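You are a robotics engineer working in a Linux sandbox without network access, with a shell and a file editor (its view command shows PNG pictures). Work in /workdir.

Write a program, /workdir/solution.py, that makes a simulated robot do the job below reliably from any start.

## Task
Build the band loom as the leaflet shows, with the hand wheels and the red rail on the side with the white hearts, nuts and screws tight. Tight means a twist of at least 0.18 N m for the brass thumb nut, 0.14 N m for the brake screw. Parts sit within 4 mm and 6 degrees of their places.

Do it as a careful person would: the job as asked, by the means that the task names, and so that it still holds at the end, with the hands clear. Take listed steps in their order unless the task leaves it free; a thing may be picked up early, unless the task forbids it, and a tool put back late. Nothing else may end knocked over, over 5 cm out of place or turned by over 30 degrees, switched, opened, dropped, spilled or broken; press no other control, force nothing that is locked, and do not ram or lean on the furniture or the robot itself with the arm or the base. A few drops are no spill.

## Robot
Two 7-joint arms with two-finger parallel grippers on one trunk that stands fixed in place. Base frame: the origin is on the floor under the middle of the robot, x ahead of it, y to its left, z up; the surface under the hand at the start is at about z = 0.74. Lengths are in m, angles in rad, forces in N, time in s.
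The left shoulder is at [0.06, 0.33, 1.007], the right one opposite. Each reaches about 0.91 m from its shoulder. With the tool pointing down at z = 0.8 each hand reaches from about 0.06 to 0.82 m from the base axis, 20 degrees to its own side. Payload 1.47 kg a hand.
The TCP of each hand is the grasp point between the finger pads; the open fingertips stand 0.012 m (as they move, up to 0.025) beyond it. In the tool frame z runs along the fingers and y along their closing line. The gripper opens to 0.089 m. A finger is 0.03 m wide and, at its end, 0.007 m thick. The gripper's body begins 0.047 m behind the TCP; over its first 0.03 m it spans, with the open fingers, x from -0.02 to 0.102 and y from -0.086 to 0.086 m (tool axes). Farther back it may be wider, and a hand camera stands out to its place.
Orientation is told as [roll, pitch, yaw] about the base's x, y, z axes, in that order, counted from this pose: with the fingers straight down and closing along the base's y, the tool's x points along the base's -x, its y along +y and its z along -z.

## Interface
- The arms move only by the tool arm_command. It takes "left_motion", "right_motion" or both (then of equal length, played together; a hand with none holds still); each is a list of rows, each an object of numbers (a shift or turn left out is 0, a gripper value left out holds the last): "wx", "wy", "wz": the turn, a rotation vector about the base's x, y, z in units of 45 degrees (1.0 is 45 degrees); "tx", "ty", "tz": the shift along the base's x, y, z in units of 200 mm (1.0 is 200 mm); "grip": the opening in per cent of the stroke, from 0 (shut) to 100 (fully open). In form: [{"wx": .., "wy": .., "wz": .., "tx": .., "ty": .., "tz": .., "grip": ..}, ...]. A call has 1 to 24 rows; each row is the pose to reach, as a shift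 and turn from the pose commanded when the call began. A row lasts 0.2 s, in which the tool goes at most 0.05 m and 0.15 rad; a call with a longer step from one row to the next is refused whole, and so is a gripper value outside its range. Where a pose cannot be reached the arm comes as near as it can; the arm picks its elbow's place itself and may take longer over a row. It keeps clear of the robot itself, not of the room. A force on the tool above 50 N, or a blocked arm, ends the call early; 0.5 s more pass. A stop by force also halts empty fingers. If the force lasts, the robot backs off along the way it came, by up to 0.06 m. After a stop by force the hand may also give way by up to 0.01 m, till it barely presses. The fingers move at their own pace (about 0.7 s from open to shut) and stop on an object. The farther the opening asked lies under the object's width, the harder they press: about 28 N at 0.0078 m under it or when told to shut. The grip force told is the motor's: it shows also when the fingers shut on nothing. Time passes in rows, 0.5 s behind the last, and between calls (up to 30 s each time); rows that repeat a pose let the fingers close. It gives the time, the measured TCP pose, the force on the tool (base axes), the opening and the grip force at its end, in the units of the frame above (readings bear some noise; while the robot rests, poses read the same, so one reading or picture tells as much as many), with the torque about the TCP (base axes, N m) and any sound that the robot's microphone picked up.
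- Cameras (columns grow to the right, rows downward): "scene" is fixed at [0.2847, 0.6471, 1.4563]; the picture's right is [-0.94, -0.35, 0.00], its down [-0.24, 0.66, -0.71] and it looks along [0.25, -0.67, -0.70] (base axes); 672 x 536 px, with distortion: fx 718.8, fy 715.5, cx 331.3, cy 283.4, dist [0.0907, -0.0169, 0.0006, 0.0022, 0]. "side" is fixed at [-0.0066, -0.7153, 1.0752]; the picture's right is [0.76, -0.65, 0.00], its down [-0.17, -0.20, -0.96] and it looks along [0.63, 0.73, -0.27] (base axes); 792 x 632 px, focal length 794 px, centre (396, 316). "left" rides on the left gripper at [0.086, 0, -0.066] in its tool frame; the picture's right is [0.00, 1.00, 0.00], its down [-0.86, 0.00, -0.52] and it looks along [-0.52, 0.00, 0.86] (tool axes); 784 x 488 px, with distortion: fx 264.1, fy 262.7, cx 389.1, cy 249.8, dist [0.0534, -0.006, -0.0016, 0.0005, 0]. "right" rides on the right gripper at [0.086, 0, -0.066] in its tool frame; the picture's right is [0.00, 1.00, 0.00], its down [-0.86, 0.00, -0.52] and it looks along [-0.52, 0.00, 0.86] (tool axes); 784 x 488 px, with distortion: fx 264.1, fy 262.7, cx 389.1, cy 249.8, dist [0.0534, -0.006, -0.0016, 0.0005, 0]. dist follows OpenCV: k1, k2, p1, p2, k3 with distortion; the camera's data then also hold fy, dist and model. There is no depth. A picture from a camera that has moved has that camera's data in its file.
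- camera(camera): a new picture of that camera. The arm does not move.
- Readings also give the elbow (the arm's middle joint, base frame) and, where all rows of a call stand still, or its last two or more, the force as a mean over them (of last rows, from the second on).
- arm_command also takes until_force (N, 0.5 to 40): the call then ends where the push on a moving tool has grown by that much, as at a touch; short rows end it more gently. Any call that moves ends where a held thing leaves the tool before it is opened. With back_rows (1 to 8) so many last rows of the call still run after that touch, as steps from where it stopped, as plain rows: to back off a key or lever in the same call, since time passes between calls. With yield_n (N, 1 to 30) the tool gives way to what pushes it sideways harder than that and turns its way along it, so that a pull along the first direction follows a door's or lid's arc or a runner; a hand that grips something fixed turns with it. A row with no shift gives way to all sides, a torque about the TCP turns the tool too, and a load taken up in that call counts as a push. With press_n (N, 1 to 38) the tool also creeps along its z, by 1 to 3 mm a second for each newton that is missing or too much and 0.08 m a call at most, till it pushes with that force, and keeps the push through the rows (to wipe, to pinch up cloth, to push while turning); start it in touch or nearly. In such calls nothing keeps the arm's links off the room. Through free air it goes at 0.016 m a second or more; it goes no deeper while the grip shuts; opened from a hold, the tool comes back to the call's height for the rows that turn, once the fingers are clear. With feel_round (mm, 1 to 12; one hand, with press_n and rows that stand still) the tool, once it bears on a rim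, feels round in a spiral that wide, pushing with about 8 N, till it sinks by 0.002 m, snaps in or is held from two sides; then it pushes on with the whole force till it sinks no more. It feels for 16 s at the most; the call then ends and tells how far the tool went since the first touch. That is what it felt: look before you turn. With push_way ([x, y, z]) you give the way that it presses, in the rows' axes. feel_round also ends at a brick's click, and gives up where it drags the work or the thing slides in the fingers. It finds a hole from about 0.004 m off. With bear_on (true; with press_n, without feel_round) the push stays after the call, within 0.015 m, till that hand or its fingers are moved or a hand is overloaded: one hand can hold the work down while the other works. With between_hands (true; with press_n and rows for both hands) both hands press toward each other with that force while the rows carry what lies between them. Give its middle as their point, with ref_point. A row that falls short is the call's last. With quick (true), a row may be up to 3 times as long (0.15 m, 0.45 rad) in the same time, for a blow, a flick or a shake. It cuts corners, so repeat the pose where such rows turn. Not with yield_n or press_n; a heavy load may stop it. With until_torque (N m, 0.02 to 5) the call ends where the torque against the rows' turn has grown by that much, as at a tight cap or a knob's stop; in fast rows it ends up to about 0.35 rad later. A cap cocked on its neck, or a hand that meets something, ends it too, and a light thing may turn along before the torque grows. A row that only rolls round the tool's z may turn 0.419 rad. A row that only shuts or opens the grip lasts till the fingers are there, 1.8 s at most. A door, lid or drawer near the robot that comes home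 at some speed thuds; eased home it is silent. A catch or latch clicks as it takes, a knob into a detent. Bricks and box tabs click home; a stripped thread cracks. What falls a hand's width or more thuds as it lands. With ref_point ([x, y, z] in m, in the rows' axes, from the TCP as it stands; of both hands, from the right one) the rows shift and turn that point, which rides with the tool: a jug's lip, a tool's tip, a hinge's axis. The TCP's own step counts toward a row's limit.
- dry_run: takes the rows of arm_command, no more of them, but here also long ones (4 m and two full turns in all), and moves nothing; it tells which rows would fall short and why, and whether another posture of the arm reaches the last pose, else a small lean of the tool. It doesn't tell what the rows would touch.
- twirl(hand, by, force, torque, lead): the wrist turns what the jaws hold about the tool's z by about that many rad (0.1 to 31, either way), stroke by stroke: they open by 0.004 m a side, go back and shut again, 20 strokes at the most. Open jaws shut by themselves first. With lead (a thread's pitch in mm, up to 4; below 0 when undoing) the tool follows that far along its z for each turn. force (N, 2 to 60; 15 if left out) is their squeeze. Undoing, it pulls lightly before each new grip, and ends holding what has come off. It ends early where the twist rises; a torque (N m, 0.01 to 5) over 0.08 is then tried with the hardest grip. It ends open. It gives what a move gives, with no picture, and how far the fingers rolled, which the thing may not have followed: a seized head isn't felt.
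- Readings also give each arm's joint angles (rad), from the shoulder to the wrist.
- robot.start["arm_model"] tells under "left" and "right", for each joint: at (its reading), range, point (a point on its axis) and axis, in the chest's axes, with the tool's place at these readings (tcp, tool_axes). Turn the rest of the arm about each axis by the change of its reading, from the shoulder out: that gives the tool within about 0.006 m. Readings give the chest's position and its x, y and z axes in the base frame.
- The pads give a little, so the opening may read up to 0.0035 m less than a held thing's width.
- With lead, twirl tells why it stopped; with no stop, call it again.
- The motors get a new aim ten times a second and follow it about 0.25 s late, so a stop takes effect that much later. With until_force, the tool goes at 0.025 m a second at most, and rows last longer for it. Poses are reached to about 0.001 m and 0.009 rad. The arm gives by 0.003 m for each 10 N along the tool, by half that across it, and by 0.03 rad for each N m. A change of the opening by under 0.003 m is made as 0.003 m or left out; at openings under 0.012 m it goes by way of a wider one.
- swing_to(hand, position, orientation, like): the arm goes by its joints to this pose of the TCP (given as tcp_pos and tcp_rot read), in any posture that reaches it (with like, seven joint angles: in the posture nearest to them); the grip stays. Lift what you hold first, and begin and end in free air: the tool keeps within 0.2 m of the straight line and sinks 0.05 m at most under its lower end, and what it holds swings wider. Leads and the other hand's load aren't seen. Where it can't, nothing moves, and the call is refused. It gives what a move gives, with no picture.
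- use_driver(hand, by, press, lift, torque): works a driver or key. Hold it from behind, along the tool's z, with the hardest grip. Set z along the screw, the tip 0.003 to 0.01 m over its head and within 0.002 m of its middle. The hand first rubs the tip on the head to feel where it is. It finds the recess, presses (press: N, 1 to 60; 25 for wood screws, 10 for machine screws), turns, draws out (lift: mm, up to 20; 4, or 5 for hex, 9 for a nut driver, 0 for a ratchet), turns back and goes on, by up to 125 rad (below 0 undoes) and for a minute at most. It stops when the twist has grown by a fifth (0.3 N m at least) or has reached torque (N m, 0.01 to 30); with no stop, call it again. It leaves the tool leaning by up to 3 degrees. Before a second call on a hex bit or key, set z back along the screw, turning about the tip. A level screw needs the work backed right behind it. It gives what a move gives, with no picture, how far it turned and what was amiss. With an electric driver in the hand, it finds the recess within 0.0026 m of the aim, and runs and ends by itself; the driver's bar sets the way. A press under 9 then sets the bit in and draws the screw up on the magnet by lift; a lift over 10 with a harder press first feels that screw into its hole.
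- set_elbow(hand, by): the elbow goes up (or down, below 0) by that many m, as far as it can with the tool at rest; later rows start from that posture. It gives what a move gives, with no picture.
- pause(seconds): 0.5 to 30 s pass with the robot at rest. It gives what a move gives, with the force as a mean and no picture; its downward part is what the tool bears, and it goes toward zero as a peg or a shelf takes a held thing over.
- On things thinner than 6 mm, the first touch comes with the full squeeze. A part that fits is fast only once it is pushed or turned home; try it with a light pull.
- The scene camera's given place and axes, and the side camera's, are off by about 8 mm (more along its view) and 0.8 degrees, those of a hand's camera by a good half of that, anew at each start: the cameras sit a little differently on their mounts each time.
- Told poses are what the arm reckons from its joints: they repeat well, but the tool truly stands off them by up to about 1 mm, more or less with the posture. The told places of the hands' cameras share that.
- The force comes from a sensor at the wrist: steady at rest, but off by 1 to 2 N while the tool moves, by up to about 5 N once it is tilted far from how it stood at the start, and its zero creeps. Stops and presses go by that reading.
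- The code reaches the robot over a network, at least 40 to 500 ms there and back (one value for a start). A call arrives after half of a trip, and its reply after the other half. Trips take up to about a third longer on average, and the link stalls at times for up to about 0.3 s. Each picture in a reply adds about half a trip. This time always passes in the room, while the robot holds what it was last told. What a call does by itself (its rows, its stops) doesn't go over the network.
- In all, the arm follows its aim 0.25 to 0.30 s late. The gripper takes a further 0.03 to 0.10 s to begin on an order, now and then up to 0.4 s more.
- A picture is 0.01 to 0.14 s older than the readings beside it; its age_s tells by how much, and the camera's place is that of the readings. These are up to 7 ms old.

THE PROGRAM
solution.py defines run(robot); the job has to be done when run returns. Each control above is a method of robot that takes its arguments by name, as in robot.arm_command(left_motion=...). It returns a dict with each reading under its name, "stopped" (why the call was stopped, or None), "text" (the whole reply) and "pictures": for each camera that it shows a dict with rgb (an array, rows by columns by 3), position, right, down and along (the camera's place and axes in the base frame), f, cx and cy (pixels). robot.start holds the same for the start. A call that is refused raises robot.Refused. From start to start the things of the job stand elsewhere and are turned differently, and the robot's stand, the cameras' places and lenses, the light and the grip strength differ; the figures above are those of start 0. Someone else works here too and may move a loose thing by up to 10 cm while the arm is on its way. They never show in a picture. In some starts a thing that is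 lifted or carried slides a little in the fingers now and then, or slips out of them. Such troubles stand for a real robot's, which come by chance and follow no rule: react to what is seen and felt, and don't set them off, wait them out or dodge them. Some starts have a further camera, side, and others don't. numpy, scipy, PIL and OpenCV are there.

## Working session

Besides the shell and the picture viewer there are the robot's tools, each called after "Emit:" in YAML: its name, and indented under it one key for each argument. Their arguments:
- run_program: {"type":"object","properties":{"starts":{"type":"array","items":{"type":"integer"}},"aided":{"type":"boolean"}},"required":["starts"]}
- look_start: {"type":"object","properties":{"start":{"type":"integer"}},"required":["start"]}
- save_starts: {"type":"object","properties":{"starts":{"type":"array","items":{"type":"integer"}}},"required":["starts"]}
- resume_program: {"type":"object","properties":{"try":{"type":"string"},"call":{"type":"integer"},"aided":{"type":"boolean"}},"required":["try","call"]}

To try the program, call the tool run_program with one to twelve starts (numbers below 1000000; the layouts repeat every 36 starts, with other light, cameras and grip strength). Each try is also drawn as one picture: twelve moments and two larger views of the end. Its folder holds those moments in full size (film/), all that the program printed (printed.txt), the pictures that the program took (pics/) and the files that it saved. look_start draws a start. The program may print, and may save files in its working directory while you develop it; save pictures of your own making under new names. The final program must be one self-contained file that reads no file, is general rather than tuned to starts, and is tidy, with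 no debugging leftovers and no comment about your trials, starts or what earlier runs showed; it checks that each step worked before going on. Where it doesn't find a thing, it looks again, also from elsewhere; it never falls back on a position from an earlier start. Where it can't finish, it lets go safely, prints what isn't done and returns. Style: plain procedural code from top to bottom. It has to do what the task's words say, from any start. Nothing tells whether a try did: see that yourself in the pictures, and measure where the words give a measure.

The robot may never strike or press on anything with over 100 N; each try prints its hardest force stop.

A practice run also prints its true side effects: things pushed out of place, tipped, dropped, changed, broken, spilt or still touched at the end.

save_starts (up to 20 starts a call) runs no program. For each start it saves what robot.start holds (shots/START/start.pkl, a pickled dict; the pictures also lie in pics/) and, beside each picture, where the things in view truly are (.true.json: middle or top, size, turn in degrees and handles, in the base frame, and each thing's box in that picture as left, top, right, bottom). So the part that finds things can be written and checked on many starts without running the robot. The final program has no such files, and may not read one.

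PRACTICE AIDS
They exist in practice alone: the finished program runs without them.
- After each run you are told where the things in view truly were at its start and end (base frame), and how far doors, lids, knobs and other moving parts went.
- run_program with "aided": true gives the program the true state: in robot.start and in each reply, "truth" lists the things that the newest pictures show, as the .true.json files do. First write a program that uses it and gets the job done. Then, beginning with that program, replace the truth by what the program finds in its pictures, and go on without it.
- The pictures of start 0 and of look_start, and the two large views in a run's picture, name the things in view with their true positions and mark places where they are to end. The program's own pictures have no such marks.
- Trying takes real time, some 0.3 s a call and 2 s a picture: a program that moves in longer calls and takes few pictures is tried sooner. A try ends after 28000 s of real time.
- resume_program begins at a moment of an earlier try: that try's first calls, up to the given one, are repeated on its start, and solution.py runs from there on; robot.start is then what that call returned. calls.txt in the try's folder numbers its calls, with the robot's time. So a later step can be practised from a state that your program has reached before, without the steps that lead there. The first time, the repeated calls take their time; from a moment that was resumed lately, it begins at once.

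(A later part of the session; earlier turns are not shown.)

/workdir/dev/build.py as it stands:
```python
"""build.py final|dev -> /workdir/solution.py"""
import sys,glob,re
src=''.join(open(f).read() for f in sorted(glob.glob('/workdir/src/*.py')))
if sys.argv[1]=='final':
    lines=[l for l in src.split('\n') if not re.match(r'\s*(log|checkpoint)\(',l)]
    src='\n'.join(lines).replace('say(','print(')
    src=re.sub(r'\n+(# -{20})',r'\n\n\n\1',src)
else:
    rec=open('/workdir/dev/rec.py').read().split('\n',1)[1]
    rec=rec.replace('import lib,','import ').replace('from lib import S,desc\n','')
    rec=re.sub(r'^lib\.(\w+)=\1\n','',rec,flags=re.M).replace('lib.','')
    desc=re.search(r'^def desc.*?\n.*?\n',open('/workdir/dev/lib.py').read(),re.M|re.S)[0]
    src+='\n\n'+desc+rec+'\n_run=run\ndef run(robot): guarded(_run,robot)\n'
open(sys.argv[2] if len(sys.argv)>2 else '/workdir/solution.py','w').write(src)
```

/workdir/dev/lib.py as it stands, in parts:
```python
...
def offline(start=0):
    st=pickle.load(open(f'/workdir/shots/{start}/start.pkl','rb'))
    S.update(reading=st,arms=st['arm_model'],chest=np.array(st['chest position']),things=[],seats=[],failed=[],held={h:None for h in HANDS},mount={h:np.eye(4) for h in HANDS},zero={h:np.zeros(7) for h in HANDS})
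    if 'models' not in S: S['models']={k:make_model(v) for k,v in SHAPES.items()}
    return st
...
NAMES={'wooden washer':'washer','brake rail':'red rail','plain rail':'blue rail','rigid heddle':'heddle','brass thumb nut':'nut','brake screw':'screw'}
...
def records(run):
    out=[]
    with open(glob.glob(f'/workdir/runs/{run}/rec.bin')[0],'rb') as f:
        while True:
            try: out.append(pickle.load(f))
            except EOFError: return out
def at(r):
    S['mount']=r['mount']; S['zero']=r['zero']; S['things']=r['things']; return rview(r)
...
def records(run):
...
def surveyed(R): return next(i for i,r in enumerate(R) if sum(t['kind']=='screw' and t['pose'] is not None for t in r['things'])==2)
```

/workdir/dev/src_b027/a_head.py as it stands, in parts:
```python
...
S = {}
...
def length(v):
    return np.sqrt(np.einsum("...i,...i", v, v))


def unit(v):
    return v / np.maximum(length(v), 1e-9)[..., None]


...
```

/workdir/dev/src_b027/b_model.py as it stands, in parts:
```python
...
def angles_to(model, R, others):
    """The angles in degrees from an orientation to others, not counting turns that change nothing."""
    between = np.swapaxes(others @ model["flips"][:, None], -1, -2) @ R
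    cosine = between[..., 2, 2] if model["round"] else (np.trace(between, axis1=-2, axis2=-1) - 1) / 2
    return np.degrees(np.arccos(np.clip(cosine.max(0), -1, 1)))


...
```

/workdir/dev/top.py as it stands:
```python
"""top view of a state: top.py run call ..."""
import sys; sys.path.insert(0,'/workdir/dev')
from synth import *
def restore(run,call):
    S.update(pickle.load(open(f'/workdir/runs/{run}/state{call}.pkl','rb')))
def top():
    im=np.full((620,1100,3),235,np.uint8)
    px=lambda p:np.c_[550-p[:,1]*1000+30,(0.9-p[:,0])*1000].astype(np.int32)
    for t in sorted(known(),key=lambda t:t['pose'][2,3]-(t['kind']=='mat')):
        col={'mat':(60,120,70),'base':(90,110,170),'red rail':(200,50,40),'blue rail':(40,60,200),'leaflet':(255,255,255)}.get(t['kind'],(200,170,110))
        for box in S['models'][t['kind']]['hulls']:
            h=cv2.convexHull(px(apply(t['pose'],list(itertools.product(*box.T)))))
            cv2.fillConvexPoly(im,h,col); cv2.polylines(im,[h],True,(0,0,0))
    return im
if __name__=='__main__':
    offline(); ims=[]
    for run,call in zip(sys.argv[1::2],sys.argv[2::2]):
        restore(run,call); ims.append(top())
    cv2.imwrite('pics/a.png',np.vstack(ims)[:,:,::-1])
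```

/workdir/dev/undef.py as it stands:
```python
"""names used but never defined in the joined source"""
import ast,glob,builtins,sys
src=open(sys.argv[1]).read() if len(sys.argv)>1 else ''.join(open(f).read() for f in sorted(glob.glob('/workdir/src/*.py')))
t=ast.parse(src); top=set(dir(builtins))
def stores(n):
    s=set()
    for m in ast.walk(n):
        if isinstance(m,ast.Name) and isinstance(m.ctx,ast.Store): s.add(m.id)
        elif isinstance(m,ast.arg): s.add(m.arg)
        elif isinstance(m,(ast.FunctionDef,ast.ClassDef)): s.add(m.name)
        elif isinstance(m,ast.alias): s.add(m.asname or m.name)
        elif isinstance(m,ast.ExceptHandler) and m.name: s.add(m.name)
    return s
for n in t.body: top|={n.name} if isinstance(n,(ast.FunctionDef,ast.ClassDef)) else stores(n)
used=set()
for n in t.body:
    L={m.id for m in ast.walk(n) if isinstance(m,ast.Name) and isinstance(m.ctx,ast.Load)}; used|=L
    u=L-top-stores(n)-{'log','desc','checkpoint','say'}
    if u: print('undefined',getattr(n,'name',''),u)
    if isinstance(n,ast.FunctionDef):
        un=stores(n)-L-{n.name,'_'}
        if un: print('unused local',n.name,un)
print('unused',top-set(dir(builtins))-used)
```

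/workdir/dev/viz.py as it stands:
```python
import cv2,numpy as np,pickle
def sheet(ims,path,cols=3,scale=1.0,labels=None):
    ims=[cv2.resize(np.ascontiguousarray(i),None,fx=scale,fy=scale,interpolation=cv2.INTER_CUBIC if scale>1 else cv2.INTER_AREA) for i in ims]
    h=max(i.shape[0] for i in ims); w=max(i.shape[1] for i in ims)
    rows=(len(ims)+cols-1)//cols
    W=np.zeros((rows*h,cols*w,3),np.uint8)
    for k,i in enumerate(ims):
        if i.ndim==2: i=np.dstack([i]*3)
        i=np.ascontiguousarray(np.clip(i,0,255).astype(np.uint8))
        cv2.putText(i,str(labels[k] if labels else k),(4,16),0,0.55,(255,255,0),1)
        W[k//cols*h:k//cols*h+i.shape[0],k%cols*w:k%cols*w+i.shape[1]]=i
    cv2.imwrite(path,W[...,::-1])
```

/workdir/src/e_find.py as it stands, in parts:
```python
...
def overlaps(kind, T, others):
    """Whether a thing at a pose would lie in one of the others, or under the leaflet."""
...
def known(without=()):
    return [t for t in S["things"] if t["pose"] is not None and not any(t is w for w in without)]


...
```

```bash
cd /workdir && ls runs/*/rec.bin | tr '\n' ' '; cat > dev/x3.py <<'E'
"""old and new finder on the recorded re-finds"""
import sys; sys.path.insert(0,'/workdir/dev')
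from lib import *
import lib
lib.log=lambda *a:None
offline()
new=(lib.orientations,lib.candidates)
ns=dict(vars(lib)); exec(open('/workdir/dev/src_b027/e_find.py').read(),ns); old=ns['candidates']
for run in sys.argv[1:]:
    R=records(run); i=surveyed(R); last={}
    while i<len(R)-3:
        r=R[i]; miss=[k for k,t in enumerate(r['things']) if t['pose'] is None and not(r['held'] and r['held']['kind']==t['kind'])]
        same=all(len(q['things'])==len(r['things']) and miss and q['things'][miss[0]]['pose'] is None and not q['held'] for q in R[i:i+3])
        if miss and same:
            kind=r['things'][miss[0]]['kind']; views=[at(q) for q in R[i:i+3]]
            A=np.zeros((3,3));b=np.zeros(3)
            for v in views:
                a=v['camera'][:3,:3]@unit(np.array([0,-0.3,1]));P=np.eye(3)-np.outer(a,a);A+=P;b+=P@v['camera'][:3,3]
            p=np.linalg.lstsq(A,b,rcond=1e-3)[0]
            tr=[np.array(t['centre']) for q in R[i:i+3] for t in q['truth'] or [] if NAMES.get(t['name'],t['name'])==kind]
            tr=[c for c in tr if length(c-p)<0.1 and not any(t['kind']==kind and length(t['pose'][:3,3]-c)<0.008 for t in known())]
            if 0.72<p[2]<0.9:
                c=min(tr,key=lambda c:length(c-p)) if tr else p; out=[]
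                for f in(old,new[1]):
                    t0=time.time(); cs=[x for x in f(kind,views,c,0.03,True,3) if not overlaps(kind,x['pose'],known())]
                    x=max(cs,key=lambda x:x['merit']) if cs else None
                    out.append((x,time.time()-t0))
                (x,t1),(y,t2)=out
                if x and y:
                    d=length(x['pose'][:3,3]-y['pose'][:3,3])*1000; an=angles_to(S['models'][kind],x['pose'][:3,:3],y['pose'][None,:3,:3])[0]
                    print(run,i,kind,'truth' if tr else 'none ','%.2f -> %.2f'%(x['merit'],y['merit']),'err %.1f -> %.1f'%(length(x['pose'][:3,3]-c)*1000,length(y['pose'][:3,3]-c)*1000),'DIFF %.1f mm %.0f deg'%(d,an) if d>1 or an>4 else 'same','%.0f %.0f s'%(t1,t2),flush=True)
                else: print(run,i,kind,'cands',bool(x),bool(y),flush=True)
            i+=3
        else: i+=1
E
L=($(ls runs/*/rec.bin | cut -d/ -f2)); export OMP_NUM_THREADS=1 OPENBLAS_NUM_THREADS=1
timeout 560 python3 dev/x3.py ${L[@]:0:10} > /tmp/o1.txt 2>&1 & timeout 560 python3 dev/x3.py ${L[@]:10} > /tmp/o2.txt 2>&1; wait; cat /tmp/o1.txt /tmp/o2.txt | grep -c same; cat /tmp/o1.txt /tmp/o2.txt | grep -v same
```

```text
runs/014_start73/rec.bin runs/018_start113/rec.bin runs/018_start138/rec.bin runs/019_start126/rec.bin runs/020_start149/rec.bin runs/021_start187/rec.bin runs/022_start187/rec.bin runs/023_start187/rec.bin runs/024_start187/rec.bin runs/025_start221/rec.bin runs/025_start223/rec.bin runs/025_start239/rec.bin runs/025_start241/rec.bin runs/025_start243/rec.bin runs/025_start244/rec.bin runs/025_start247/rec.bin runs/025_start248/rec.bin runs/025_start249/rec.bin runs/025_start250/rec.bin runs/025_start251/rec.bin 80
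018_start113 34 notched post none  0.25 -> 0.19 err 29.7 -> 29.5 DIFF 6.2 mm 19 deg 1 1 s
020_start149 49 red rail cands False False
020_start149 52 red rail cands False False
025_start221 79 screw cands False False
025_start223 61 red rail cands False False
025_start244 46 grooved post cands False False
```

```bash
cd /workdir && for s in 2023 2031; do echo $s; awk '/twirl/{n=NR} {a[NR]=$0} END{for(i=n;i<=NR;i++) printf "%s;", a[i]}' runs/027_start$s/calls.txt | sed 's/arm_command/a/g; s/ s / /g'; echo; done; for d in runs/027_*; do echo -n "$(grep -c twirl $d/calls.txt) "; done
cat > dev/ends.py <<'E'
"""ends.py RUNPREFIX -> pics/ends.png: two of the last close pictures of every try"""
import sys,glob,cv2,numpy as np
tiles=[]
for d in sorted(glob.glob('/workdir/runs/%s*'%sys.argv[1])):
    js=sorted(glob.glob(d+'/pics/*t.png'),key=lambda f:int(f.split('/')[-1].split('_')[0]))[-3:-1]
    for j in js:
        im=cv2.resize(cv2.imread(j)[30:370,150:630],(360,255),interpolation=cv2.INTER_AREA)
        cv2.putText(im,d.split('/')[-1][4:],(4,16),0,0.55,(0,255,255),2); tiles.append(im)
tiles+=[np.zeros_like(tiles[0])]*(-len(tiles)%4)
cv2.imwrite('/workdir/pics/ends.png',np.vstack([np.hstack(tiles[i:i+4]) for i in range(0,len(tiles),4)]))
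E
python3 dev/ends.py 027_
```

```text
2023
431 1554.3 twirl;432 1555.2 a;433 1556.7 a;434 1556.8 camera;435 1561.8 a;436 1562.0 camera;437 1563.3 a;438 1566.0 a;439 1567.1 a;440 1568.9 a;441 1573.1 a;442 1573.3 camera;443 1575.4 a;444 1580.1 a;445 1585.0 a;446 1588.2 a;447 1589.8 a;448 1591.1 a;449 1592.9 a;450 1594.2 a;451 1595.9 a;452 1597.2 a;453 1599.0 a;454 1600.3 a;455 1602.3 a;456 1603.5 a;457 1605.3 a;458 1606.6 a;459 1608.5 a;460 1609.6 a;461 1611.1 a;462 1611.2 camera;463 1616.4 a;464 1620.8 a;465 1620.9 camera;466 1624.6 a;467 1624.8 camera;468 1629.7 a;469 1632.7 a;470 1632.9 camera;471 1635.5 a;472 1635.7 camera;473 1639.5 a;474 1639.7 camera;475 1643.5 a;476 1643.7 camera;477 1646.6 a;478 1646.8 camera;479 1650.8 a;480 1651.0 camera;481 1654.8 a;482 1655.0 camera;483 1659.2 a;
2031
490 1626.8 twirl;491 1627.5 a;492 1628.9 a;493 1629.0 camera;494 1631.0 set_elbow;495 1634.7 a;496 1634.7 camera;497 1635.8 a;498 1638.4 a;499 1639.4 a;500 1641.2 a;501 1645.4 a;502 1645.5 camera;503 1647.5 a;504 1650.2 a;505 1651.5 a;506 1652.7 a;507 1657.5 a;508 1659.8 a;509 1662.0 a;510 1663.7 a;511 1664.7 a;512 1665.9 a;513 1669.9 a;514 1671.3 a;515 1672.5 a;516 1674.2 a;517 1675.4 a;518 1677.0 a;519 1678.2 a;520 1679.9 a;521 1681.1 a;522 1682.8 a;523 1684.0 a;524 1685.7 a;525 1686.9 a;526 1688.7 a;527 1689.7 a;528 1691.1 a;529 1691.1 camera;530 1696.1 a;531 1697.4 a;532 1701.1 a;533 1701.1 camera;534 1705.0 a;535 1705.1 camera;536 1709.8 a;537 1712.6 a;538 1712.7 camera;539 1715.1 a;540 1715.1 camera;541 1718.9 a;542 1718.9 camera;543 1722.7 a;544 1722.7 camera;545 1725.8 a;546 1725.9 camera;547 1729.8 a;548 1729.9 camera;549 1733.4 a;550 1733.4 camera;551 1737.1 a;
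12 12 12 12 12 12 0 12 12 12 12 
```

View /workdir/pics/ends.png

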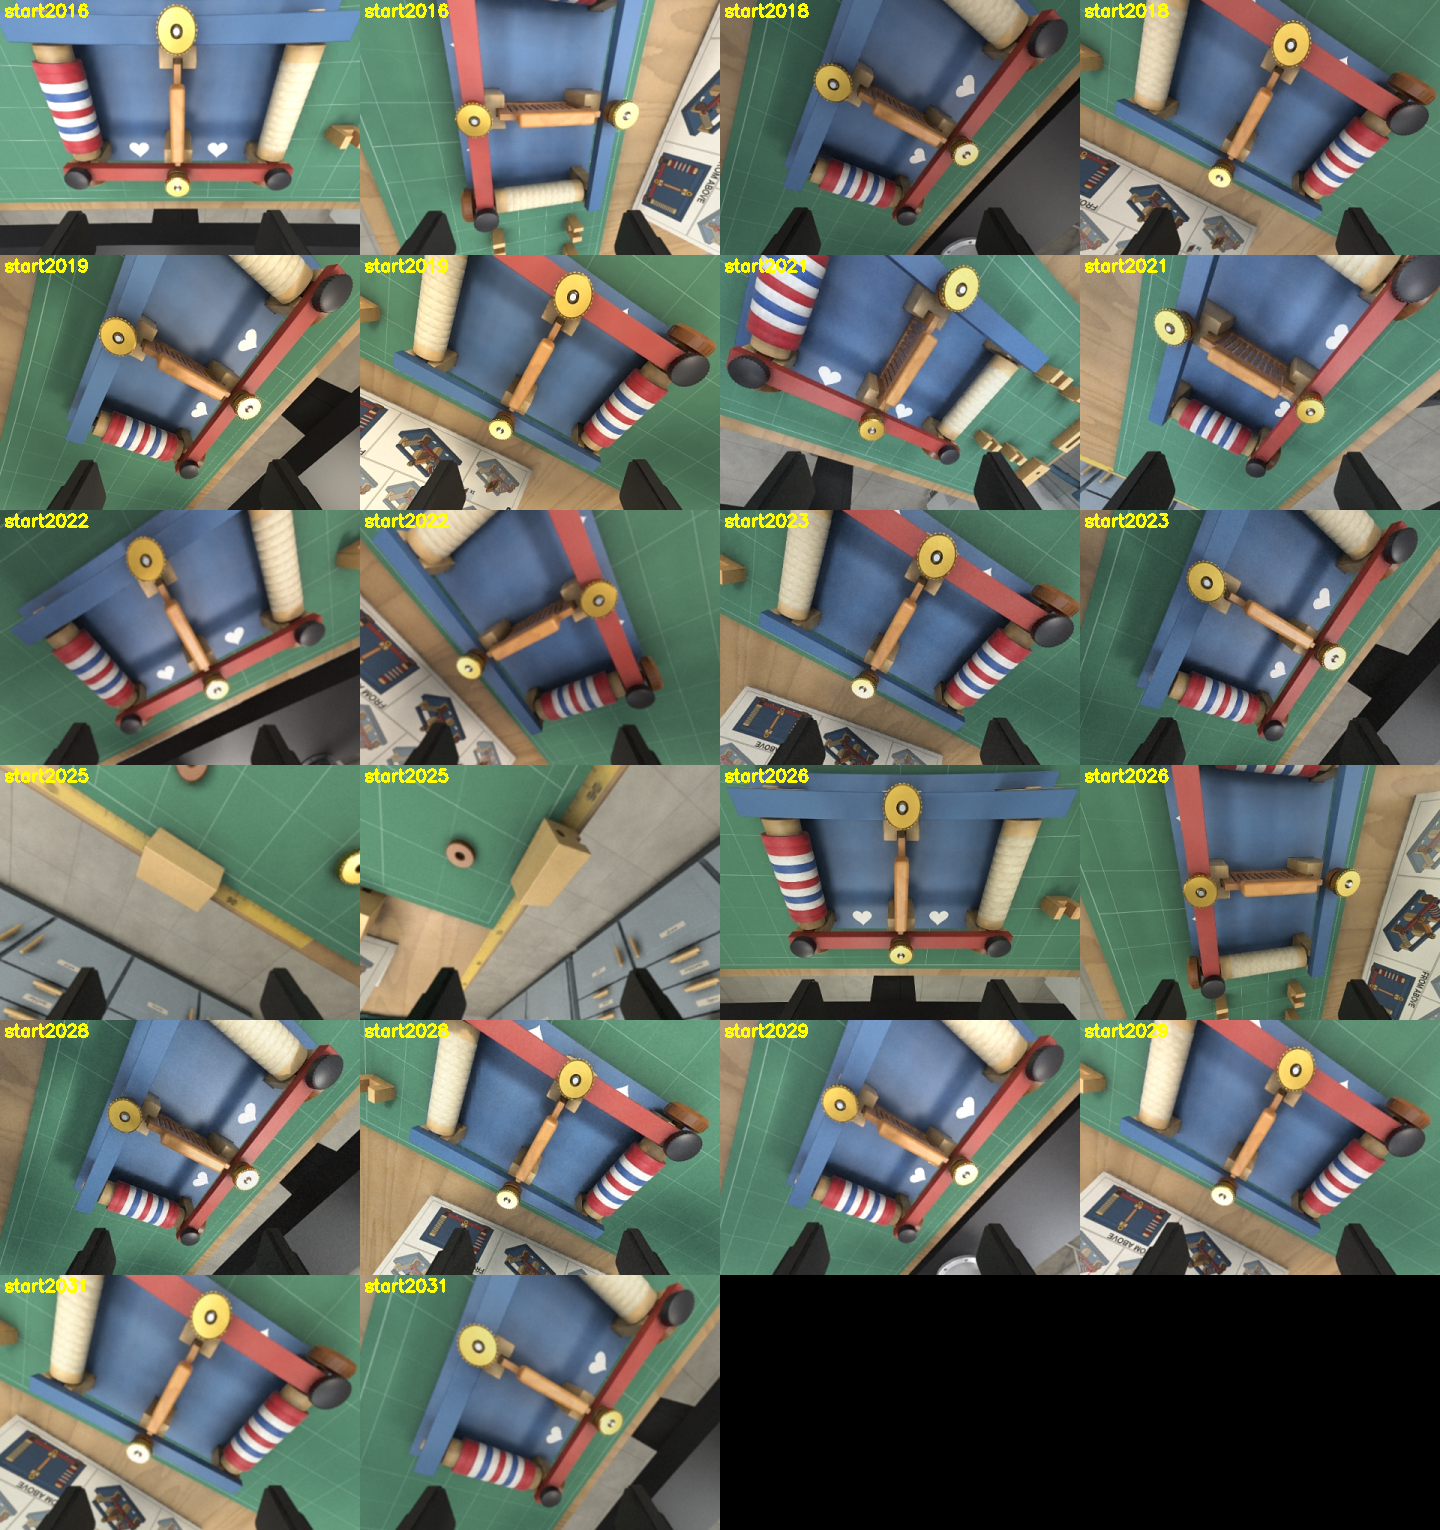

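```bash
cd /workdir && python3 dev/build.py final && python3 dev/undef.py; awk 'length>120' solution.py | wc -l; diff dev/final_b027.py solution.py
```

```text
unused {'run'}
0
829c829
<         ups = [turn(axis, a) @ up for axis, up in ((Y, Z), (X, Z))[:2 - model["round"]] for a in slopes]
---
>         ups = [turn(axis, a) @ up for axis, up in ((Y, Z), (X, Z), (Z, X))[:3 - 2 * model["round"]] for a in slopes]
969a970,975
> def leans_round(model, T):
>     """Poses in which the thing would lean a little more or less, on the same ground."""
>     R = np.concatenate([turn(turn(Z, a) @ X, [10, 22]) for a in range(0, 360, 45)]) @ T[:3, :3]
>     return pose(T[:3, 3] + np.outer(lowest(model, R) - lowest(model, T[:3, :3]), Z), R)
> 
> 
1021a1028,1031
>         if thorough and 0.2 < score < SURE:
>             tries, scores = polished(model, leans_round(model, T), near)
>             fits += [settle(kind, T, near, others) for T in tries[np.argsort(-scores)[:3]]]
>             score, T = max(fits, key=lambda fit: fit[0])
```

Emit:
run_program:
  starts: [2025,2032,2033,2035,2036,2038,2039,2040,2042,2043,2045]
  aided: false

```text
start 2025: the program ran to its end; ended at 1872 s after 583 calls; force stops 0; side effects: none; picture: runs/028_start2025/film.png
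truly, at the start (base frame, m): notched post middle [0.719, 0.211, 0.756], turned -7.0 degrees; notched post middle [0.509, 0.342, 0.782], turned 82.0 degrees; notched post middle [0.733, 0.438, 0.749], turned 95.0 degrees; notched post middle [0.633, 0.245, 0.782], turned -163.0 degrees; grooved post middle [0.491, 0.407, 0.782], turned -85.0 degrees; wooden washer middle [0.443, 0.282, 0.752], turned -90.0 degrees; grooved post middle [0.71, 0.306, 0.758], turned 78.0 degrees; wooden washer middle [0.575, 0.392, 0.752], turned 16.0 degrees; warp beam middle [0.512, -0.195, 0.77], turned -90.0 degrees; cloth beam middle [0.512, -0.265, 0.77], turned -90.0 degrees; brake rail middle [0.365, 0.03, 0.757], turned -90.0 degrees; plain rail middle [0.642, 0.03, 0.757], turned -90.0 degrees; rigid heddle middle [0.56, -0.355, 0.796], turned -90.0 degrees; brass thumb nut middle [0.423, 0.386, 0.755], turned 133.0 degrees; brass thumb nut middle [0.325, 0.11, 0.755], turned -7.0 degrees; brake screw middle [0.469, -0.338, 0.761], turned 34.0 degrees
truly, at the end (base frame, m): notched post middle [0.576, 0.142, 0.79], turned -90.0 degrees; notched post middle [0.578, -0.078, 0.79], turned 90.0 degrees; notched post middle [0.441, -0.079, 0.79], turned 90.0 degrees; notched post middle [0.44, 0.141, 0.79], turned -90.0 degrees; grooved post middle [0.568, 0.031, 0.79], turned -90.0 degrees; wooden washer middle [0.441, 0.03, 0.84], turned -180.0 degrees; grooved post middle [0.45, 0.031, 0.79], turned 90.0 degrees; wooden washer middle [0.577, 0.031, 0.84], turned -87.0 degrees; warp beam middle [0.501, 0.141, 0.81], turned -90.0 degrees; cloth beam middle [0.502, -0.078, 0.81], turned -89.0 degrees; brake rail middle [0.441, 0.031, 0.827], turned -90.0 degrees; plain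 rail middle [0.577, 0.032, 0.827], turned -90.0 degrees; rigid heddle middle [0.508, 0.031, 0.817], turned -90.0 degrees; brass thumb nut middle [0.441, 0.031, 0.851], turned 60.0 degrees; brass thumb nut middle [0.577, 0.032, 0.851], turned -64.0 degrees; brake screw middle [0.442, -0.079, 0.832], turned -55.0 degrees
Trying again: the notched post slipped out of the fingers
Trying again: the screw was not gripped as planned
Trying again: the heddle needs a second look
The loom is built.

start 2032: the program ran to its end; ended at 1584 s after 475 calls; force stops 0; side effects: none; picture: runs/028_start2032/film.png
truly, at the start (base frame, m): notched post middle [0.842, 0.194, 0.774], turned 47.0 degrees; notched post middle [0.639, 0.316, 0.782], turned 103.0 degrees; notched post middle [0.731, 0.12, 0.782], turned 168.0 degrees; notched post middle [0.815, 0.011, 0.774], turned 74.0 degrees; grooved post middle [0.568, 0.291, 0.782], turned -157.0 degrees; wooden washer middle [0.524, 0.229, 0.752], turned 71.0 degrees; grooved post middle [0.815, 0.3, 0.756], turned 105.0 degrees; wooden washer middle [0.642, 0.195, 0.752], turned -59.0 degrees; warp beam middle [0.612, -0.295, 0.77], turned -90.0 degrees; cloth beam middle [0.612, -0.365, 0.77], turned -90.0 degrees; brake rail middle [0.465, -0.07, 0.757], turned -90.0 degrees; plain rail middle [0.748, -0.224, 0.757], turned -97.0 degrees; rigid heddle middle [0.66, -0.455, 0.796], turned -90.0 degrees; brass thumb nut middle [0.471, 0.241, 0.755], turned -95.0 degrees; brass thumb nut middle [0.587, 0.364, 0.749], turned 135.0 degrees; brake screw middle [0.438, -0.341, 0.761], turned -8.0 degrees
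truly, at the end (base frame, m): notched post middle [0.542, 0.04, 0.79], turned 90.0 degrees; notched post middle [0.541, -0.18, 0.79], turned 90.0 degrees; notched post middle [0.678, 0.039, 0.79], turned -90.0 degrees; notched post middle [0.677, -0.181, 0.79], turned 89.0 degrees; grooved post middle [0.669, -0.071, 0.79], turned -90.0 degrees; wooden washer middle [0.678, -0.071, 0.84], turned 146.0 degrees; grooved post middle [0.551, -0.071, 0.79], turned 90.0 degrees; wooden washer middle [0.541, -0.071, 0.84], turned -133.0 degrees; warp beam middle [0.602, 0.04, 0.81], turned -90.0 degrees; cloth beam middle [0.601, -0.18, 0.81], turned -90.0 degrees; brake rail middle [0.541, -0.07, 0.827], turned -90.0 degrees; plain rail middle [0.678, -0.071, 0.827], turned -90.0 degrees; rigid heddle middle [0.61, -0.071, 0.817], turned -90.0 degrees; brass thumb nut middle [0.677, -0.071, 0.851], turned -139.0 degrees; brass thumb nut middle [0.541, -0.07, 0.851], turned -7.0 degrees; brake screw middle [0.542, 0.04, 0.832], turned 146.0 degrees
Trying again: the screw does not show where it was
The loom is built.

start 2033: the program ran to its end; ended at 1506 s after 456 calls; force stops 0; side effects: none; picture: runs/028_start2033/film.png
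truly, at the start (base frame, m): notched post middle [0.801, 0.374, 0.774], turned 146.0 degrees; notched post middle [0.621, 0.359, 0.782], turned -42.0 degrees; notched post middle [0.813, 0.297, 0.774], turned -90.0 degrees; notched post middle [0.725, 0.337, 0.782], turned 60.0 degrees; grooved post middle [0.631, 0.453, 0.782], turned -82.0 degrees; wooden washer middle [0.449, 0.398, 0.752], turned -85.0 degrees; grooved post middle [0.694, 0.48, 0.782], turned 44.0 degrees; wooden washer middle [0.561, 0.394, 0.752], turned -157.0 degrees; warp beam middle [0.612, -0.145, 0.77], turned -90.0 degrees; cloth beam middle [0.612, -0.215, 0.77], turned -90.0 degrees; brake rail middle [0.465, 0.08, 0.757], turned -90.0 degrees; plain rail middle [0.765, -0.046, 0.753], turned -101.0 degrees; rigid heddle middle [0.66, -0.305, 0.796], turned -90.0 degrees; brass thumb nut middle [0.522, 0.338, 0.755], turned 52.0 degrees; brass thumb nut middle [0.42, 0.166, 0.755], turned -161.0 degrees; brake screw middle [0.533, -0.269, 0.761], turned 101.0 degrees
truly, at the end (base frame, m): notched post middle [0.542, 0.191, 0.79], turned 90.0 degrees; notched post middle [0.678, 0.191, 0.79], turned -90.0 degrees; notched post middle [0.677, -0.029, 0.79], turned -90.0 degrees; notched post middle [0.542, -0.029, 0.79], turned 90.0 degrees; grooved post middle [0.669, 0.081, 0.79], turned -90.0 degrees; wooden washer middle [0.677, 0.082, 0.84], turned 168.0 degrees; grooved post middle [0.55, 0.081, 0.79], turned 90.0 degrees; wooden washer middle [0.542, 0.081, 0.84], turned 117.0 degrees; warp beam middle [0.601, 0.191, 0.81], turned -90.0 degrees; cloth beam middle [0.601, -0.029, 0.81], turned -90.0 degrees; brake rail middle [0.541, 0.081, 0.827], turned -90.0 degrees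; plain rail middle [0.677, 0.081, 0.827], turned -90.0 degrees; rigid heddle middle [0.61, 0.081, 0.817], turned -90.0 degrees; brass thumb nut middle [0.677, 0.081, 0.851], turned 26.0 degrees; brass thumb nut middle [0.541, 0.081, 0.851], turned 175.0 degrees; brake screw middle [0.542, 0.191, 0.832], turned 70.0 degrees
Trying again: the screw does not show where it was
The loom is built.

start 2035: the program ran to its end; ended at 1508 s after 437 calls; force stops 0; side effects: none; picture: runs/028_start2035/film.png
truly, at the start (base frame, m): notched post middle [0.76, 0.49, 0.774], turned 94.0 degrees; notched post middle [0.592, 0.463, 0.782], turned 138.0 degrees; notched post middle [0.788, 0.401, 0.774], turned 172.0 degrees; notched post middle [0.711, 0.362, 0.782], turned -99.0 degrees; grooved post middle [0.503, 0.469, 0.782], turned -45.0 degrees; wooden washer middle [0.549, 0.558, 0.75], turned -26.0 degrees; grooved post middle [0.641, 0.384, 0.782], turned -81.0 degrees; wooden washer middle [0.603, 0.529, 0.752], turned -9.0 degrees; warp beam middle [0.562, -0.095, 0.77], turned -90.0 degrees; cloth beam middle [0.562, -0.165, 0.77], turned -90.0 degrees; brake rail middle [0.415, 0.13, 0.757], turned -90.0 degrees; plain rail middle [0.692, 0.13, 0.757], turned -90.0 degrees; rigid heddle middle [0.61, -0.255, 0.796], turned -90.0 degrees; brass thumb nut middle [0.371, 0.273, 0.755], turned -41.0 degrees; brass thumb nut middle [0.675, 0.566, 0.748], turned 70.0 degrees; brake screw middle [0.44, -0.15, 0.761], turned 117.0 degrees
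truly, at the end (base frame, m): notched post middle [0.629, 0.24, 0.79], turned 90.0 degrees; notched post middle [0.492, 0.021, 0.79], turned 90.0 degrees; notched post middle [0.493, 0.241, 0.79], turned 90.0 degrees; notched post middle [0.628, 0.021, 0.79], turned -91.0 degrees; grooved post middle [0.502, 0.131, 0.79], turned 90.0 degrees; wooden washer middle [0.493, 0.13, 0.84], turned 149.0 degrees; grooved post middle [0.619, 0.131, 0.79], turned -90.0 degrees; wooden washer middle [0.629, 0.13, 0.84], turned -116.0 degrees; warp beam middle [0.553, 0.24, 0.81], turned -90.0 degrees; cloth beam middle [0.552, 0.02, 0.81], turned -90.0 degrees; brake rail middle [0.493, 0.13, 0.827], turned -91.0 degrees; plain rail middle [0.628, 0.13, 0.827], turned -90.0 degrees; rigid heddle middle [0.561, 0.131, 0.817], turned -90.0 degrees; brass thumb nut middle [0.629, 0.131, 0.851], turned 84.0 degrees; brass thumb nut middle [0.493, 0.131, 0.851], turned -89.0 degrees; brake screw middle [0.494, 0.24, 0.832], turned 65.0 degrees
Trying again: the nut was not gripped as planned
The loom is built.

start 2036: the program ran to its end; ended at 1700 s after 430 calls; force stops 0; side effects: none; picture: runs/028_start2036/film.png
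truly, at the start (base frame, m): notched post middle [0.758, 0.415, 0.749], turned 94.0 degrees; notched post middle [0.59, 0.42, 0.782], turned -97.0 degrees; notched post middle [0.634, 0.38, 0.782], turned 109.0 degrees; notched post middle [0.651, 0.444, 0.782], turned -34.0 degrees; grooved post middle [0.547, 0.484, 0.782], turned 25.0 degrees; wooden washer middle [0.367, 0.147, 0.752], turned -16.0 degrees; grooved post middle [0.783, 0.507, 0.774], turned -167.0 degrees; wooden washer middle [0.611, 0.516, 0.752], turned -77.0 degrees; warp beam middle [0.562, -0.095, 0.77], turned -90.0 degrees; cloth beam middle [0.562, -0.165, 0.77], turned -90.0 degrees; brake rail middle [0.415, 0.13, 0.757], turned -90.0 degrees; plain rail middle [0.707, 0.101, 0.757], turned -92.0 degrees; rigid heddle middle [0.61, -0.255, 0.796], turned -90.0 degrees; brass thumb nut middle [0.475, 0.495, 0.755], turned -92.0 degrees; brass thumb nut middle [0.401, 0.394, 0.755], turned 129.0 degrees; brake screw middle [0.414, -0.149, 0.761], turned 96.0 degrees
truly, at the end (base frame, m): notched post middle [0.492, 0.24, 0.79], turned 90.0 degrees; notched post middle [0.492, 0.02, 0.79], turned -90.0 degrees; notched post middle [0.628, 0.021, 0.79], turned 90.0 degrees; notched post middle [0.628, 0.24, 0.79], turned -90.0 degrees; grooved post middle [0.619, 0.13, 0.79], turned -90.0 degrees; wooden washer middle [0.627, 0.131, 0.84], turned -78.0 degrees; grooved post middle [0.501, 0.13, 0.79], turned 90.0 degrees; wooden washer middle [0.492, 0.13, 0.84], turned 178.0 degrees; warp beam middle [0.552, 0.24, 0.81], turned -90.0 degrees; cloth beam middle [0.552, 0.021, 0.81], turned -90.0 degrees; brake rail middle [0.493, 0.131, 0.827], turned -90.0 degrees; plain rail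 middle [0.628, 0.13, 0.827], turned -90.0 degrees; rigid heddle middle [0.561, 0.13, 0.817], turned -90.0 degrees; brass thumb nut middle [0.492, 0.13, 0.851], turned -147.0 degrees; brass thumb nut middle [0.628, 0.131, 0.851], turned 90.0 degrees; brake screw middle [0.493, 0.241, 0.832], turned 80.0 degrees
The loom is built.

start 2038: the program ran to its end; ended at 1648 s after 479 calls; force stops 0; side effects: none; picture: runs/028_start2038/film.png
truly, at the start (base frame, m): notched post middle [0.746, 0.011, 0.774], turned 49.0 degrees; notched post middle [0.582, 0.307, 0.782], turned 5.0 degrees; notched post middle [0.63, 0.238, 0.782], turned 82.0 degrees; notched post middle [0.787, 0.307, 0.774], turned 78.0 degrees; grooved post middle [0.546, 0.399, 0.782], turned 80.0 degrees; wooden washer middle [0.414, 0.398, 0.752], turned 17.0 degrees; grooved post middle [0.63, 0.436, 0.782], turned 26.0 degrees; wooden washer middle [0.639, 0.324, 0.752], turned 97.0 degrees; warp beam middle [0.562, -0.195, 0.77], turned -90.0 degrees; cloth beam middle [0.562, -0.265, 0.77], turned -90.0 degrees; brake rail middle [0.414, -0.027, 0.757], turned -105.0 degrees; plain rail middle [0.692, 0.03, 0.757], turned -90.0 degrees; rigid heddle middle [0.61, -0.355, 0.796], turned -90.0 degrees; brass thumb nut middle [0.489, 0.376, 0.755], turned -71.0 degrees; brass thumb nut middle [0.478, 0.317, 0.755], turned 165.0 degrees; brake screw middle [0.402, -0.258, 0.761], turned 12.0 degrees
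truly, at the end (base frame, m): notched post middle [0.49, 0.139, 0.79], turned 90.0 degrees; notched post middle [0.491, -0.081, 0.79], turned -90.0 degrees; notched post middle [0.627, -0.081, 0.79], turned 90.0 degrees; notched post middle [0.626, 0.139, 0.79], turned 90.0 degrees; grooved post middle [0.499, 0.029, 0.79], turned 90.0 degrees; wooden washer middle [0.491, 0.029, 0.84], turned -74.0 degrees; grooved post middle [0.617, 0.029, 0.79], turned -90.0 degrees; wooden washer middle [0.626, 0.03, 0.84], turned 8.0 degrees; warp beam middle [0.551, 0.139, 0.81], turned -90.0 degrees; cloth beam middle [0.551, -0.081, 0.81], turned -90.0 degrees; brake rail middle [0.491, 0.028, 0.827], turned -90.0 degrees; plain rail middle [0.627, 0.029, 0.827], turned -90.0 degrees; rigid heddle middle [0.559, 0.028, 0.817], turned -90.0 degrees; brass thumb nut middle [0.627, 0.029, 0.851], turned -115.0 degrees; brass thumb nut middle [0.491, 0.029, 0.851], turned 123.0 degrees; brake screw middle [0.492, 0.138, 0.832], turned 94.0 degrees
Trying again: the screw does not show where it was
The loom is built.

start 2039: the program ran to its end; ended at 1733 s after 453 calls; force stops 0; side effects: none; picture: runs/028_start2039/film.png
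truly, at the start (base frame, m): notched post middle [0.813, 0.304, 0.774], turned 49.0 degrees; notched post middle [0.665, 0.347, 0.782], turned 64.0 degrees; notched post middle [0.697, 0.227, 0.782], turned -57.0 degrees; notched post middle [0.634, 0.23, 0.782], turned -165.0 degrees; grooved post middle [0.598, 0.415, 0.782], turned -77.0 degrees; wooden washer middle [0.527, 0.395, 0.752], turned -61.0 degrees; grooved post middle [0.736, 0.37, 0.782], turned 47.0 degrees; wooden washer middle [0.638, 0.298, 0.752], turned 69.0 degrees; warp beam middle [0.612, -0.195, 0.77], turned -90.0 degrees; cloth beam middle [0.612, -0.265, 0.77], turned -90.0 degrees; brake rail middle [0.465, 0.03, 0.757], turned -90.0 degrees; plain rail middle [0.742, 0.03, 0.757], turned -90.0 degrees; rigid heddle middle [0.66, -0.355, 0.796], turned -90.0 degrees; brass thumb nut middle [0.587, 0.271, 0.755], turned -69.0 degrees; brass thumb nut middle [0.533, 0.257, 0.755], turned 18.0 degrees; brake screw middle [0.729, -0.322, 0.761], turned 13.0 degrees
truly, at the end (base frame, m): notched post middle [0.542, 0.14, 0.79], turned 90.0 degrees; notched post middle [0.679, -0.08, 0.79], turned 90.0 degrees; notched post middle [0.678, 0.14, 0.79], turned -90.0 degrees; notched post middle [0.543, -0.08, 0.79], turned 90.0 degrees; grooved post middle [0.67, 0.03, 0.79], turned -90.0 degrees; wooden washer middle [0.543, 0.029, 0.84], turned -161.0 degrees; grooved post middle [0.552, 0.03, 0.79], turned 90.0 degrees; wooden washer middle [0.679, 0.03, 0.84], turned -19.0 degrees; warp beam middle [0.603, 0.14, 0.81], turned -90.0 degrees; cloth beam middle [0.603, -0.08, 0.81], turned -90.0 degrees; brake rail middle [0.543, 0.029, 0.827], turned -90.0 degrees; plain rail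 middle [0.679, 0.029, 0.827], turned 90.0 degrees; rigid heddle middle [0.612, 0.03, 0.817], turned -90.0 degrees; brass thumb nut middle [0.543, 0.03, 0.851], turned -110.0 degrees; brass thumb nut middle [0.679, 0.03, 0.851], turned -2.0 degrees; brake screw middle [0.544, -0.081, 0.832], turned -62.0 degrees
Trying again: the screw needs a second look
The loom is built.

start 2040: the program ran to its end; ended at 1788 s after 550 calls; force stops 0; side effects: none; picture: runs/028_start2040/film.png
truly, at the start (base frame, m): notched post middle [0.469, 0.282, 0.782], turned 5.0 degrees; notched post middle [0.463, 0.354, 0.782], turned 113.0 degrees; notched post middle [0.556, 0.327, 0.782], turned -49.0 degrees; notched post middle [0.61, 0.296, 0.774], turned 85.0 degrees; grooved post middle [0.436, 0.433, 0.782], turned 88.0 degrees; wooden washer middle [0.39, 0.509, 0.75], turned -139.0 degrees; grooved post middle [0.719, 0.39, 0.774], turned 104.0 degrees; wooden washer middle [0.377, 0.44, 0.752], turned -144.0 degrees; warp beam middle [0.412, -0.145, 0.77], turned -90.0 degrees; cloth beam middle [0.412, -0.215, 0.77], turned -90.0 degrees; brake rail middle [0.271, 0.046, 0.757], turned 80.0 degrees; plain rail middle [0.542, 0.08, 0.757], turned -90.0 degrees; rigid heddle middle [0.46, -0.305, 0.796], turned -90.0 degrees; brass thumb nut middle [0.236, 0.432, 0.755], turned 54.0 degrees; brass thumb nut middle [0.218, 0.354, 0.755], turned 2.0 degrees; brake screw middle [0.362, -0.323, 0.761], turned 48.0 degrees
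truly, at the end (base frame, m): notched post middle [0.34, -0.03, 0.79], turned -91.0 degrees; notched post middle [0.477, 0.19, 0.79], turned 90.0 degrees; notched post middle [0.341, 0.191, 0.79], turned -91.0 degrees; notched post middle [0.476, -0.03, 0.79], turned 90.0 degrees; grooved post middle [0.35, 0.08, 0.79], turned 90.0 degrees; wooden washer middle [0.341, 0.081, 0.84], turned 48.0 degrees; grooved post middle [0.467, 0.08, 0.79], turned -90.0 degrees; wooden washer middle [0.477, 0.079, 0.84], turned 112.0 degrees; warp beam middle [0.402, 0.19, 0.81], turned -90.0 degrees; cloth beam middle [0.401, -0.03, 0.81], turned -90.0 degrees; brake rail middle [0.342, 0.081, 0.827], turned 89.0 degrees; plain rail middle [0.476, 0.08, 0.827], turned -90.0 degrees; rigid heddle middle [0.409, 0.08, 0.817], turned -90.0 degrees; brass thumb nut middle [0.477, 0.08, 0.851], turned -6.0 degrees; brass thumb nut middle [0.341, 0.08, 0.851], turned -64.0 degrees; brake screw middle [0.34, -0.029, 0.832], turned 13.0 degrees
Trying again: the nut needs a second look
Trying again: the screw does not show where it was
The loom is built.

start 2042: the program ran to its end; ended at 1758 s after 537 calls; force stops 0; side effects: none; picture: runs/028_start2042/film.png
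truly, at the start (base frame, m): notched post middle [0.676, 0.312, 0.782], turned 108.0 degrees; notched post middle [0.613, 0.369, 0.782], turned -60.0 degrees; notched post middle [0.834, 0.202, 0.749], turned -86.0 degrees; notched post middle [0.8, 0.071, 0.774], turned -78.0 degrees; grooved post middle [0.566, 0.449, 0.782], turned -173.0 degrees; wooden washer middle [0.404, 0.259, 0.749], turned 163.0 degrees; grooved post middle [0.756, 0.423, 0.782], turned 51.0 degrees; wooden washer middle [0.56, 0.37, 0.752], turned -90.0 degrees; warp beam middle [0.612, -0.145, 0.77], turned -90.0 degrees; cloth beam middle [0.612, -0.215, 0.77], turned -90.0 degrees; brake rail middle [0.465, 0.08, 0.757], turned -90.0 degrees; plain rail middle [0.742, 0.08, 0.757], turned -90.0 degrees; rigid heddle middle [0.66, -0.305, 0.796], turned -90.0 degrees; brass thumb nut middle [0.425, 0.444, 0.755], turned -116.0 degrees; brass thumb nut middle [0.423, 0.128, 0.755], turned -19.0 degrees; brake screw middle [0.435, -0.307, 0.761], turned 54.0 degrees
truly, at the end (base frame, m): notched post middle [0.682, -0.044, 0.79], turned 89.0 degrees; notched post middle [0.546, -0.041, 0.79], turned -91.0 degrees; notched post middle [0.551, 0.179, 0.79], turned -91.0 degrees; notched post middle [0.687, 0.175, 0.79], turned -91.0 degrees; grooved post middle [0.675, 0.066, 0.79], turned -92.0 degrees; wooden washer middle [0.549, 0.069, 0.84], turned 72.0 degrees; grooved post middle [0.557, 0.069, 0.79], turned 89.0 degrees; wooden washer middle [0.685, 0.065, 0.84], turned -179.0 degrees; warp beam middle [0.61, 0.177, 0.81], turned -91.0 degrees; cloth beam middle [0.605, -0.042, 0.81], turned -91.0 degrees; brake rail middle [0.548, 0.068, 0.827], turned -91.0 degrees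; plain rail middle [0.685, 0.065, 0.827], turned 89.0 degrees; rigid heddle middle [0.617, 0.067, 0.817], turned -92.0 degrees; brass thumb nut middle [0.684, 0.066, 0.851], turned -170.0 degrees; brass thumb nut middle [0.548, 0.069, 0.851], turned -33.0 degrees; brake screw middle [0.551, 0.178, 0.832], turned 105.0 degrees
Trying again: the right hand was stopped on its way: fell short
Trying again: the notched post needs a second look
Trying again: the screw does not show where it was
Trying again: the screw does not show where it was
Trying again: the screw needs a second look
The loom is built.

start 2043: the program ran to its end; ended at 1676 s after 491 calls; force stops 0; side effects: none; picture: runs/028_start2043/film.png
truly, at the start (base frame, m): notched post middle [0.726, 0.404, 0.774], turned -10.0 degrees; notched post middle [0.49, 0.37, 0.782], turned -97.0 degrees; notched post middle [0.663, 0.298, 0.774], turned 148.0 degrees; notched post middle [0.513, 0.323, 0.782], turned -98.0 degrees; grooved post middle [0.481, 0.454, 0.782], turned -82.0 degrees; wooden washer middle [0.274, 0.21, 0.752], turned -85.0 degrees; grooved post middle [0.56, 0.461, 0.782], turned 62.0 degrees; wooden washer middle [0.42, 0.464, 0.752], turned 66.0 degrees; warp beam middle [0.462, -0.145, 0.77], turned -90.0 degrees; cloth beam middle [0.462, -0.215, 0.77], turned -90.0 degrees; brake rail middle [0.331, 0.061, 0.757], turned -87.0 degrees; plain rail middle [0.592, 0.08, 0.757], turned -90.0 degrees; rigid heddle middle [0.51, -0.305, 0.796], turned -90.0 degrees; brass thumb nut middle [0.266, 0.415, 0.755], turned 78.0 degrees; brass thumb nut middle [0.278, 0.321, 0.755], turned -167.0 degrees; brake screw middle [0.333, -0.262, 0.761],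 turned 156.0 degrees
truly, at the end (base frame, m): notched post middle [0.526, -0.03, 0.79], turned -90.0 degrees; notched post middle [0.526, 0.19, 0.79], turned -90.0 degrees; notched post middle [0.39, -0.03, 0.79], turned 90.0 degrees; notched post middle [0.39, 0.19, 0.79], turned -90.0 degrees; grooved post middle [0.517, 0.08, 0.79], turned -90.0 degrees; wooden washer middle [0.526, 0.08, 0.84], turned -70.0 degrees; grooved post middle [0.399, 0.08, 0.79], turned 90.0 degrees; wooden washer middle [0.39, 0.079, 0.84], turned -40.0 degrees; warp beam middle [0.45, 0.19, 0.81], turned -90.0 degrees; cloth beam middle [0.45, -0.03, 0.81], turned -90.0 degrees; brake rail middle [0.39, 0.081, 0.827], turned -90.0 degrees; plain rail middle [0.526, 0.08, 0.827], turned -90.0 degrees; rigid heddle middle [0.458, 0.079, 0.817], turned -90.0 degrees; brass thumb nut middle [0.39, 0.08, 0.851], turned 32.0 degrees; brass thumb nut middle [0.526, 0.08, 0.851], turned 152.0 degrees; brake screw middle [0.391, 0.191, 0.832], turned 91.0 degrees
Trying again: the cloth beam slipped out of the fingers
Trying again: the screw does not show where it was
The loom is built.

start 2045: the program ran to its end; ended at 747 s after 319 calls; force stops 0; side effects: none; picture: runs/028_start2045/film.png
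truly, at the start (base frame, m): notched post middle [0.711, 0.206, 0.782], turned -111.0 degrees; notched post middle [0.518, 0.362, 0.782], turned -109.0 degrees; notched post middle [0.692, 0.142, 0.782], turned -112.0 degrees; notched post middle [0.653, 0.307, 0.782], turned 22.0 degrees; grooved post middle [0.591, 0.244, 0.782], turned 137.0 degrees; wooden washer middle [0.396, 0.173, 0.752], turned -101.0 degrees; grooved post middle [0.765, 0.268, 0.758], turned -81.0 degrees; wooden washer middle [0.618, 0.376, 0.752], turned -24.0 degrees; warp beam middle [0.562, -0.245, 0.77], turned -90.0 degrees; cloth beam middle [0.562, -0.315, 0.77], turned -90.0 degrees; brake rail middle [0.415, -0.02, 0.757], turned -90.0 degrees; plain rail middle [0.692, -0.02, 0.757], turned -90.0 degrees; rigid heddle middle [0.61, -0.405, 0.796], turned -90.0 degrees; brass thumb nut middle [0.533, 0.189, 0.755], turned -4.0 degrees; brass thumb nut middle [0.411, 0.371, 0.755], turned 54.0 degrees; brake screw middle [0.518, -0.432, 0.761], turned 174.0 degrees
truly, at the end (base frame, m): notched post middle [0.492, 0.09, 0.79], turned -90.0 degrees; notched post middle [0.628, -0.13, 0.79], turned -90.0 degrees; notched post middle [0.628, 0.089, 0.79], turned -90.0 degrees; notched post middle [0.492, -0.13, 0.79], turned -90.0 degrees; grooved post middle [0.619, -0.021, 0.79], turned -90.0 degrees; wooden washer middle [0.396, 0.173, 0.752], turned -101.0 degrees; grooved post middle [0.501, -0.02, 0.79], turned 90.0 degrees; wooden washer middle [0.618, 0.376, 0.752], turned -24.0 degrees; warp beam middle [0.552, 0.09, 0.81], turned -90.0 degrees; cloth beam middle [0.552, -0.13, 0.81], turned -90.0 degrees; brake rail middle [0.492, -0.02, 0.827], turned -90.0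 degrees; plain rail middle [0.692, -0.02, 0.757], turned -90.0 degrees; rigid heddle middle [0.61, -0.405, 0.796], turned -90.0 degrees; brass thumb nut middle [0.533, 0.189, 0.755], turned -4.0 degrees; brass thumb nut middle [0.411, 0.371, 0.755], turned 54.0 degrees; brake screw middle [0.518, -0.43, 0.761], turned 89.0 degrees
Trying again: no way to grip the blue rail was found
Trying again: there is no room to grip the blue rail or to push it
Trying again: there is no room to grip the blue rail or to push it
Trying again: there is no room to grip the blue rail or to push it
Trying again: there is no room to grip the blue rail or to push it
Trying again: there is no room to grip the blue rail or to push it
Trying again: there is no room to grip the blue rail or to push it
Trying again: there is no room to grip the blue rail or to push it
Trying again: there is no room to grip the blue rail or to push it
Trying again: there is no room to grip the blue rail or to push it
Trying again: there is no room to grip the blue rail or to push it
Trying again: there is no room to grip the blue rail or to push it
Trying again: there is no room to grip the blue rail or to push it
Trying again: there is no room to grip the blue rail or to push it
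Trying again: there is no room to grip the blue rail or to push it
Giving up (Blocked): there is no room to grip the blue rail or to push it
Not done: blue rail, washer, washer, nut, nut, screw, screw, heddle
```

```bash
cd /workdir; ls runs | grep 028; grep -c . runs/028_start2045/calls.txt; ls runs/028_start2045/pics | grep png | tail -5; ls runs | awk -F'start' '$2%36==29 && $2!=""'; cat dev/p2.py dev/wo.py
```

```text
027_start2028
028_start2025
028_start2032
028_start2033
028_start2035
028_start2036
028_start2038
028_start2039
028_start2040
028_start2042
028_start2043
028_start2045
319
350_right.png
352_right.png
354_right.png
356_right.png
358_right.png
020_start173
028_start2045
import sys; sys.path.insert(0,'/workdir/dev')
from top import *
offline()
for run,call in zip(sys.argv[1::2],sys.argv[2::2]):
    restore(run,call); seat=undone()[0]; thing=loose(every(seat['kind']))[0]
    g=grips_of(thing['kind']); print(thing['kind'],{round(w*1000,1):(int((g['widths']==w).sum()),g['costs'][g['widths']==w].min().round(2)) for w in np.unique(g['widths'])})
    for _ in range(7):
        t=time.time(); way=plan([thing],seat); print('  ',show(way),desc(spot_pose(way['spot'])),f'{time.time()-t:.0f}s')
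        if way['spot'] is seat or way['cost']>99: break
        thing['pose']=way['put']@inverse(way['grip'])
import sys; sys.path.insert(0,'/workdir/dev')
from top import *
offline()
for run,call in zip(sys.argv[1::2],sys.argv[2::2]):
    restore(run,call)
    kind=call[:-1].rstrip('0123456789_').replace('_',' ') if run=='drops' else undone()[0]['kind']
    seat=[q for q in S['seats'] if q['kind']==kind and not q['part']][0]; thing=loose(every(kind))[0]
    print('==',run,call,(inverse(every('base')[0]['pose'])@thing['pose'])[:3,3].round(3),thing['pose'][2,:3].round(1),flush=True)
    for _ in range(3):
        t=time.time(); way=plan([thing],seat); t1=time.time()-t
        if way['cost']<99 and (_ or run=='drops'): print('   OK',show(way)[:30],f'{t1:.0f}s'); break
        thing["last"]=thing["pose"]; t=time.time()
        try: w=way_out(thing)
        except Trouble as e: print('   STUCK'); break
        print('   ',w['hand'],'top' if w['on_top'] else 'side',w['shift'].round(3),round(w['worth'],1),f'{time.time()-t:.0f}s',flush=True)
        thing['pose']=shifted(thing['pose'],w['shift'])
```

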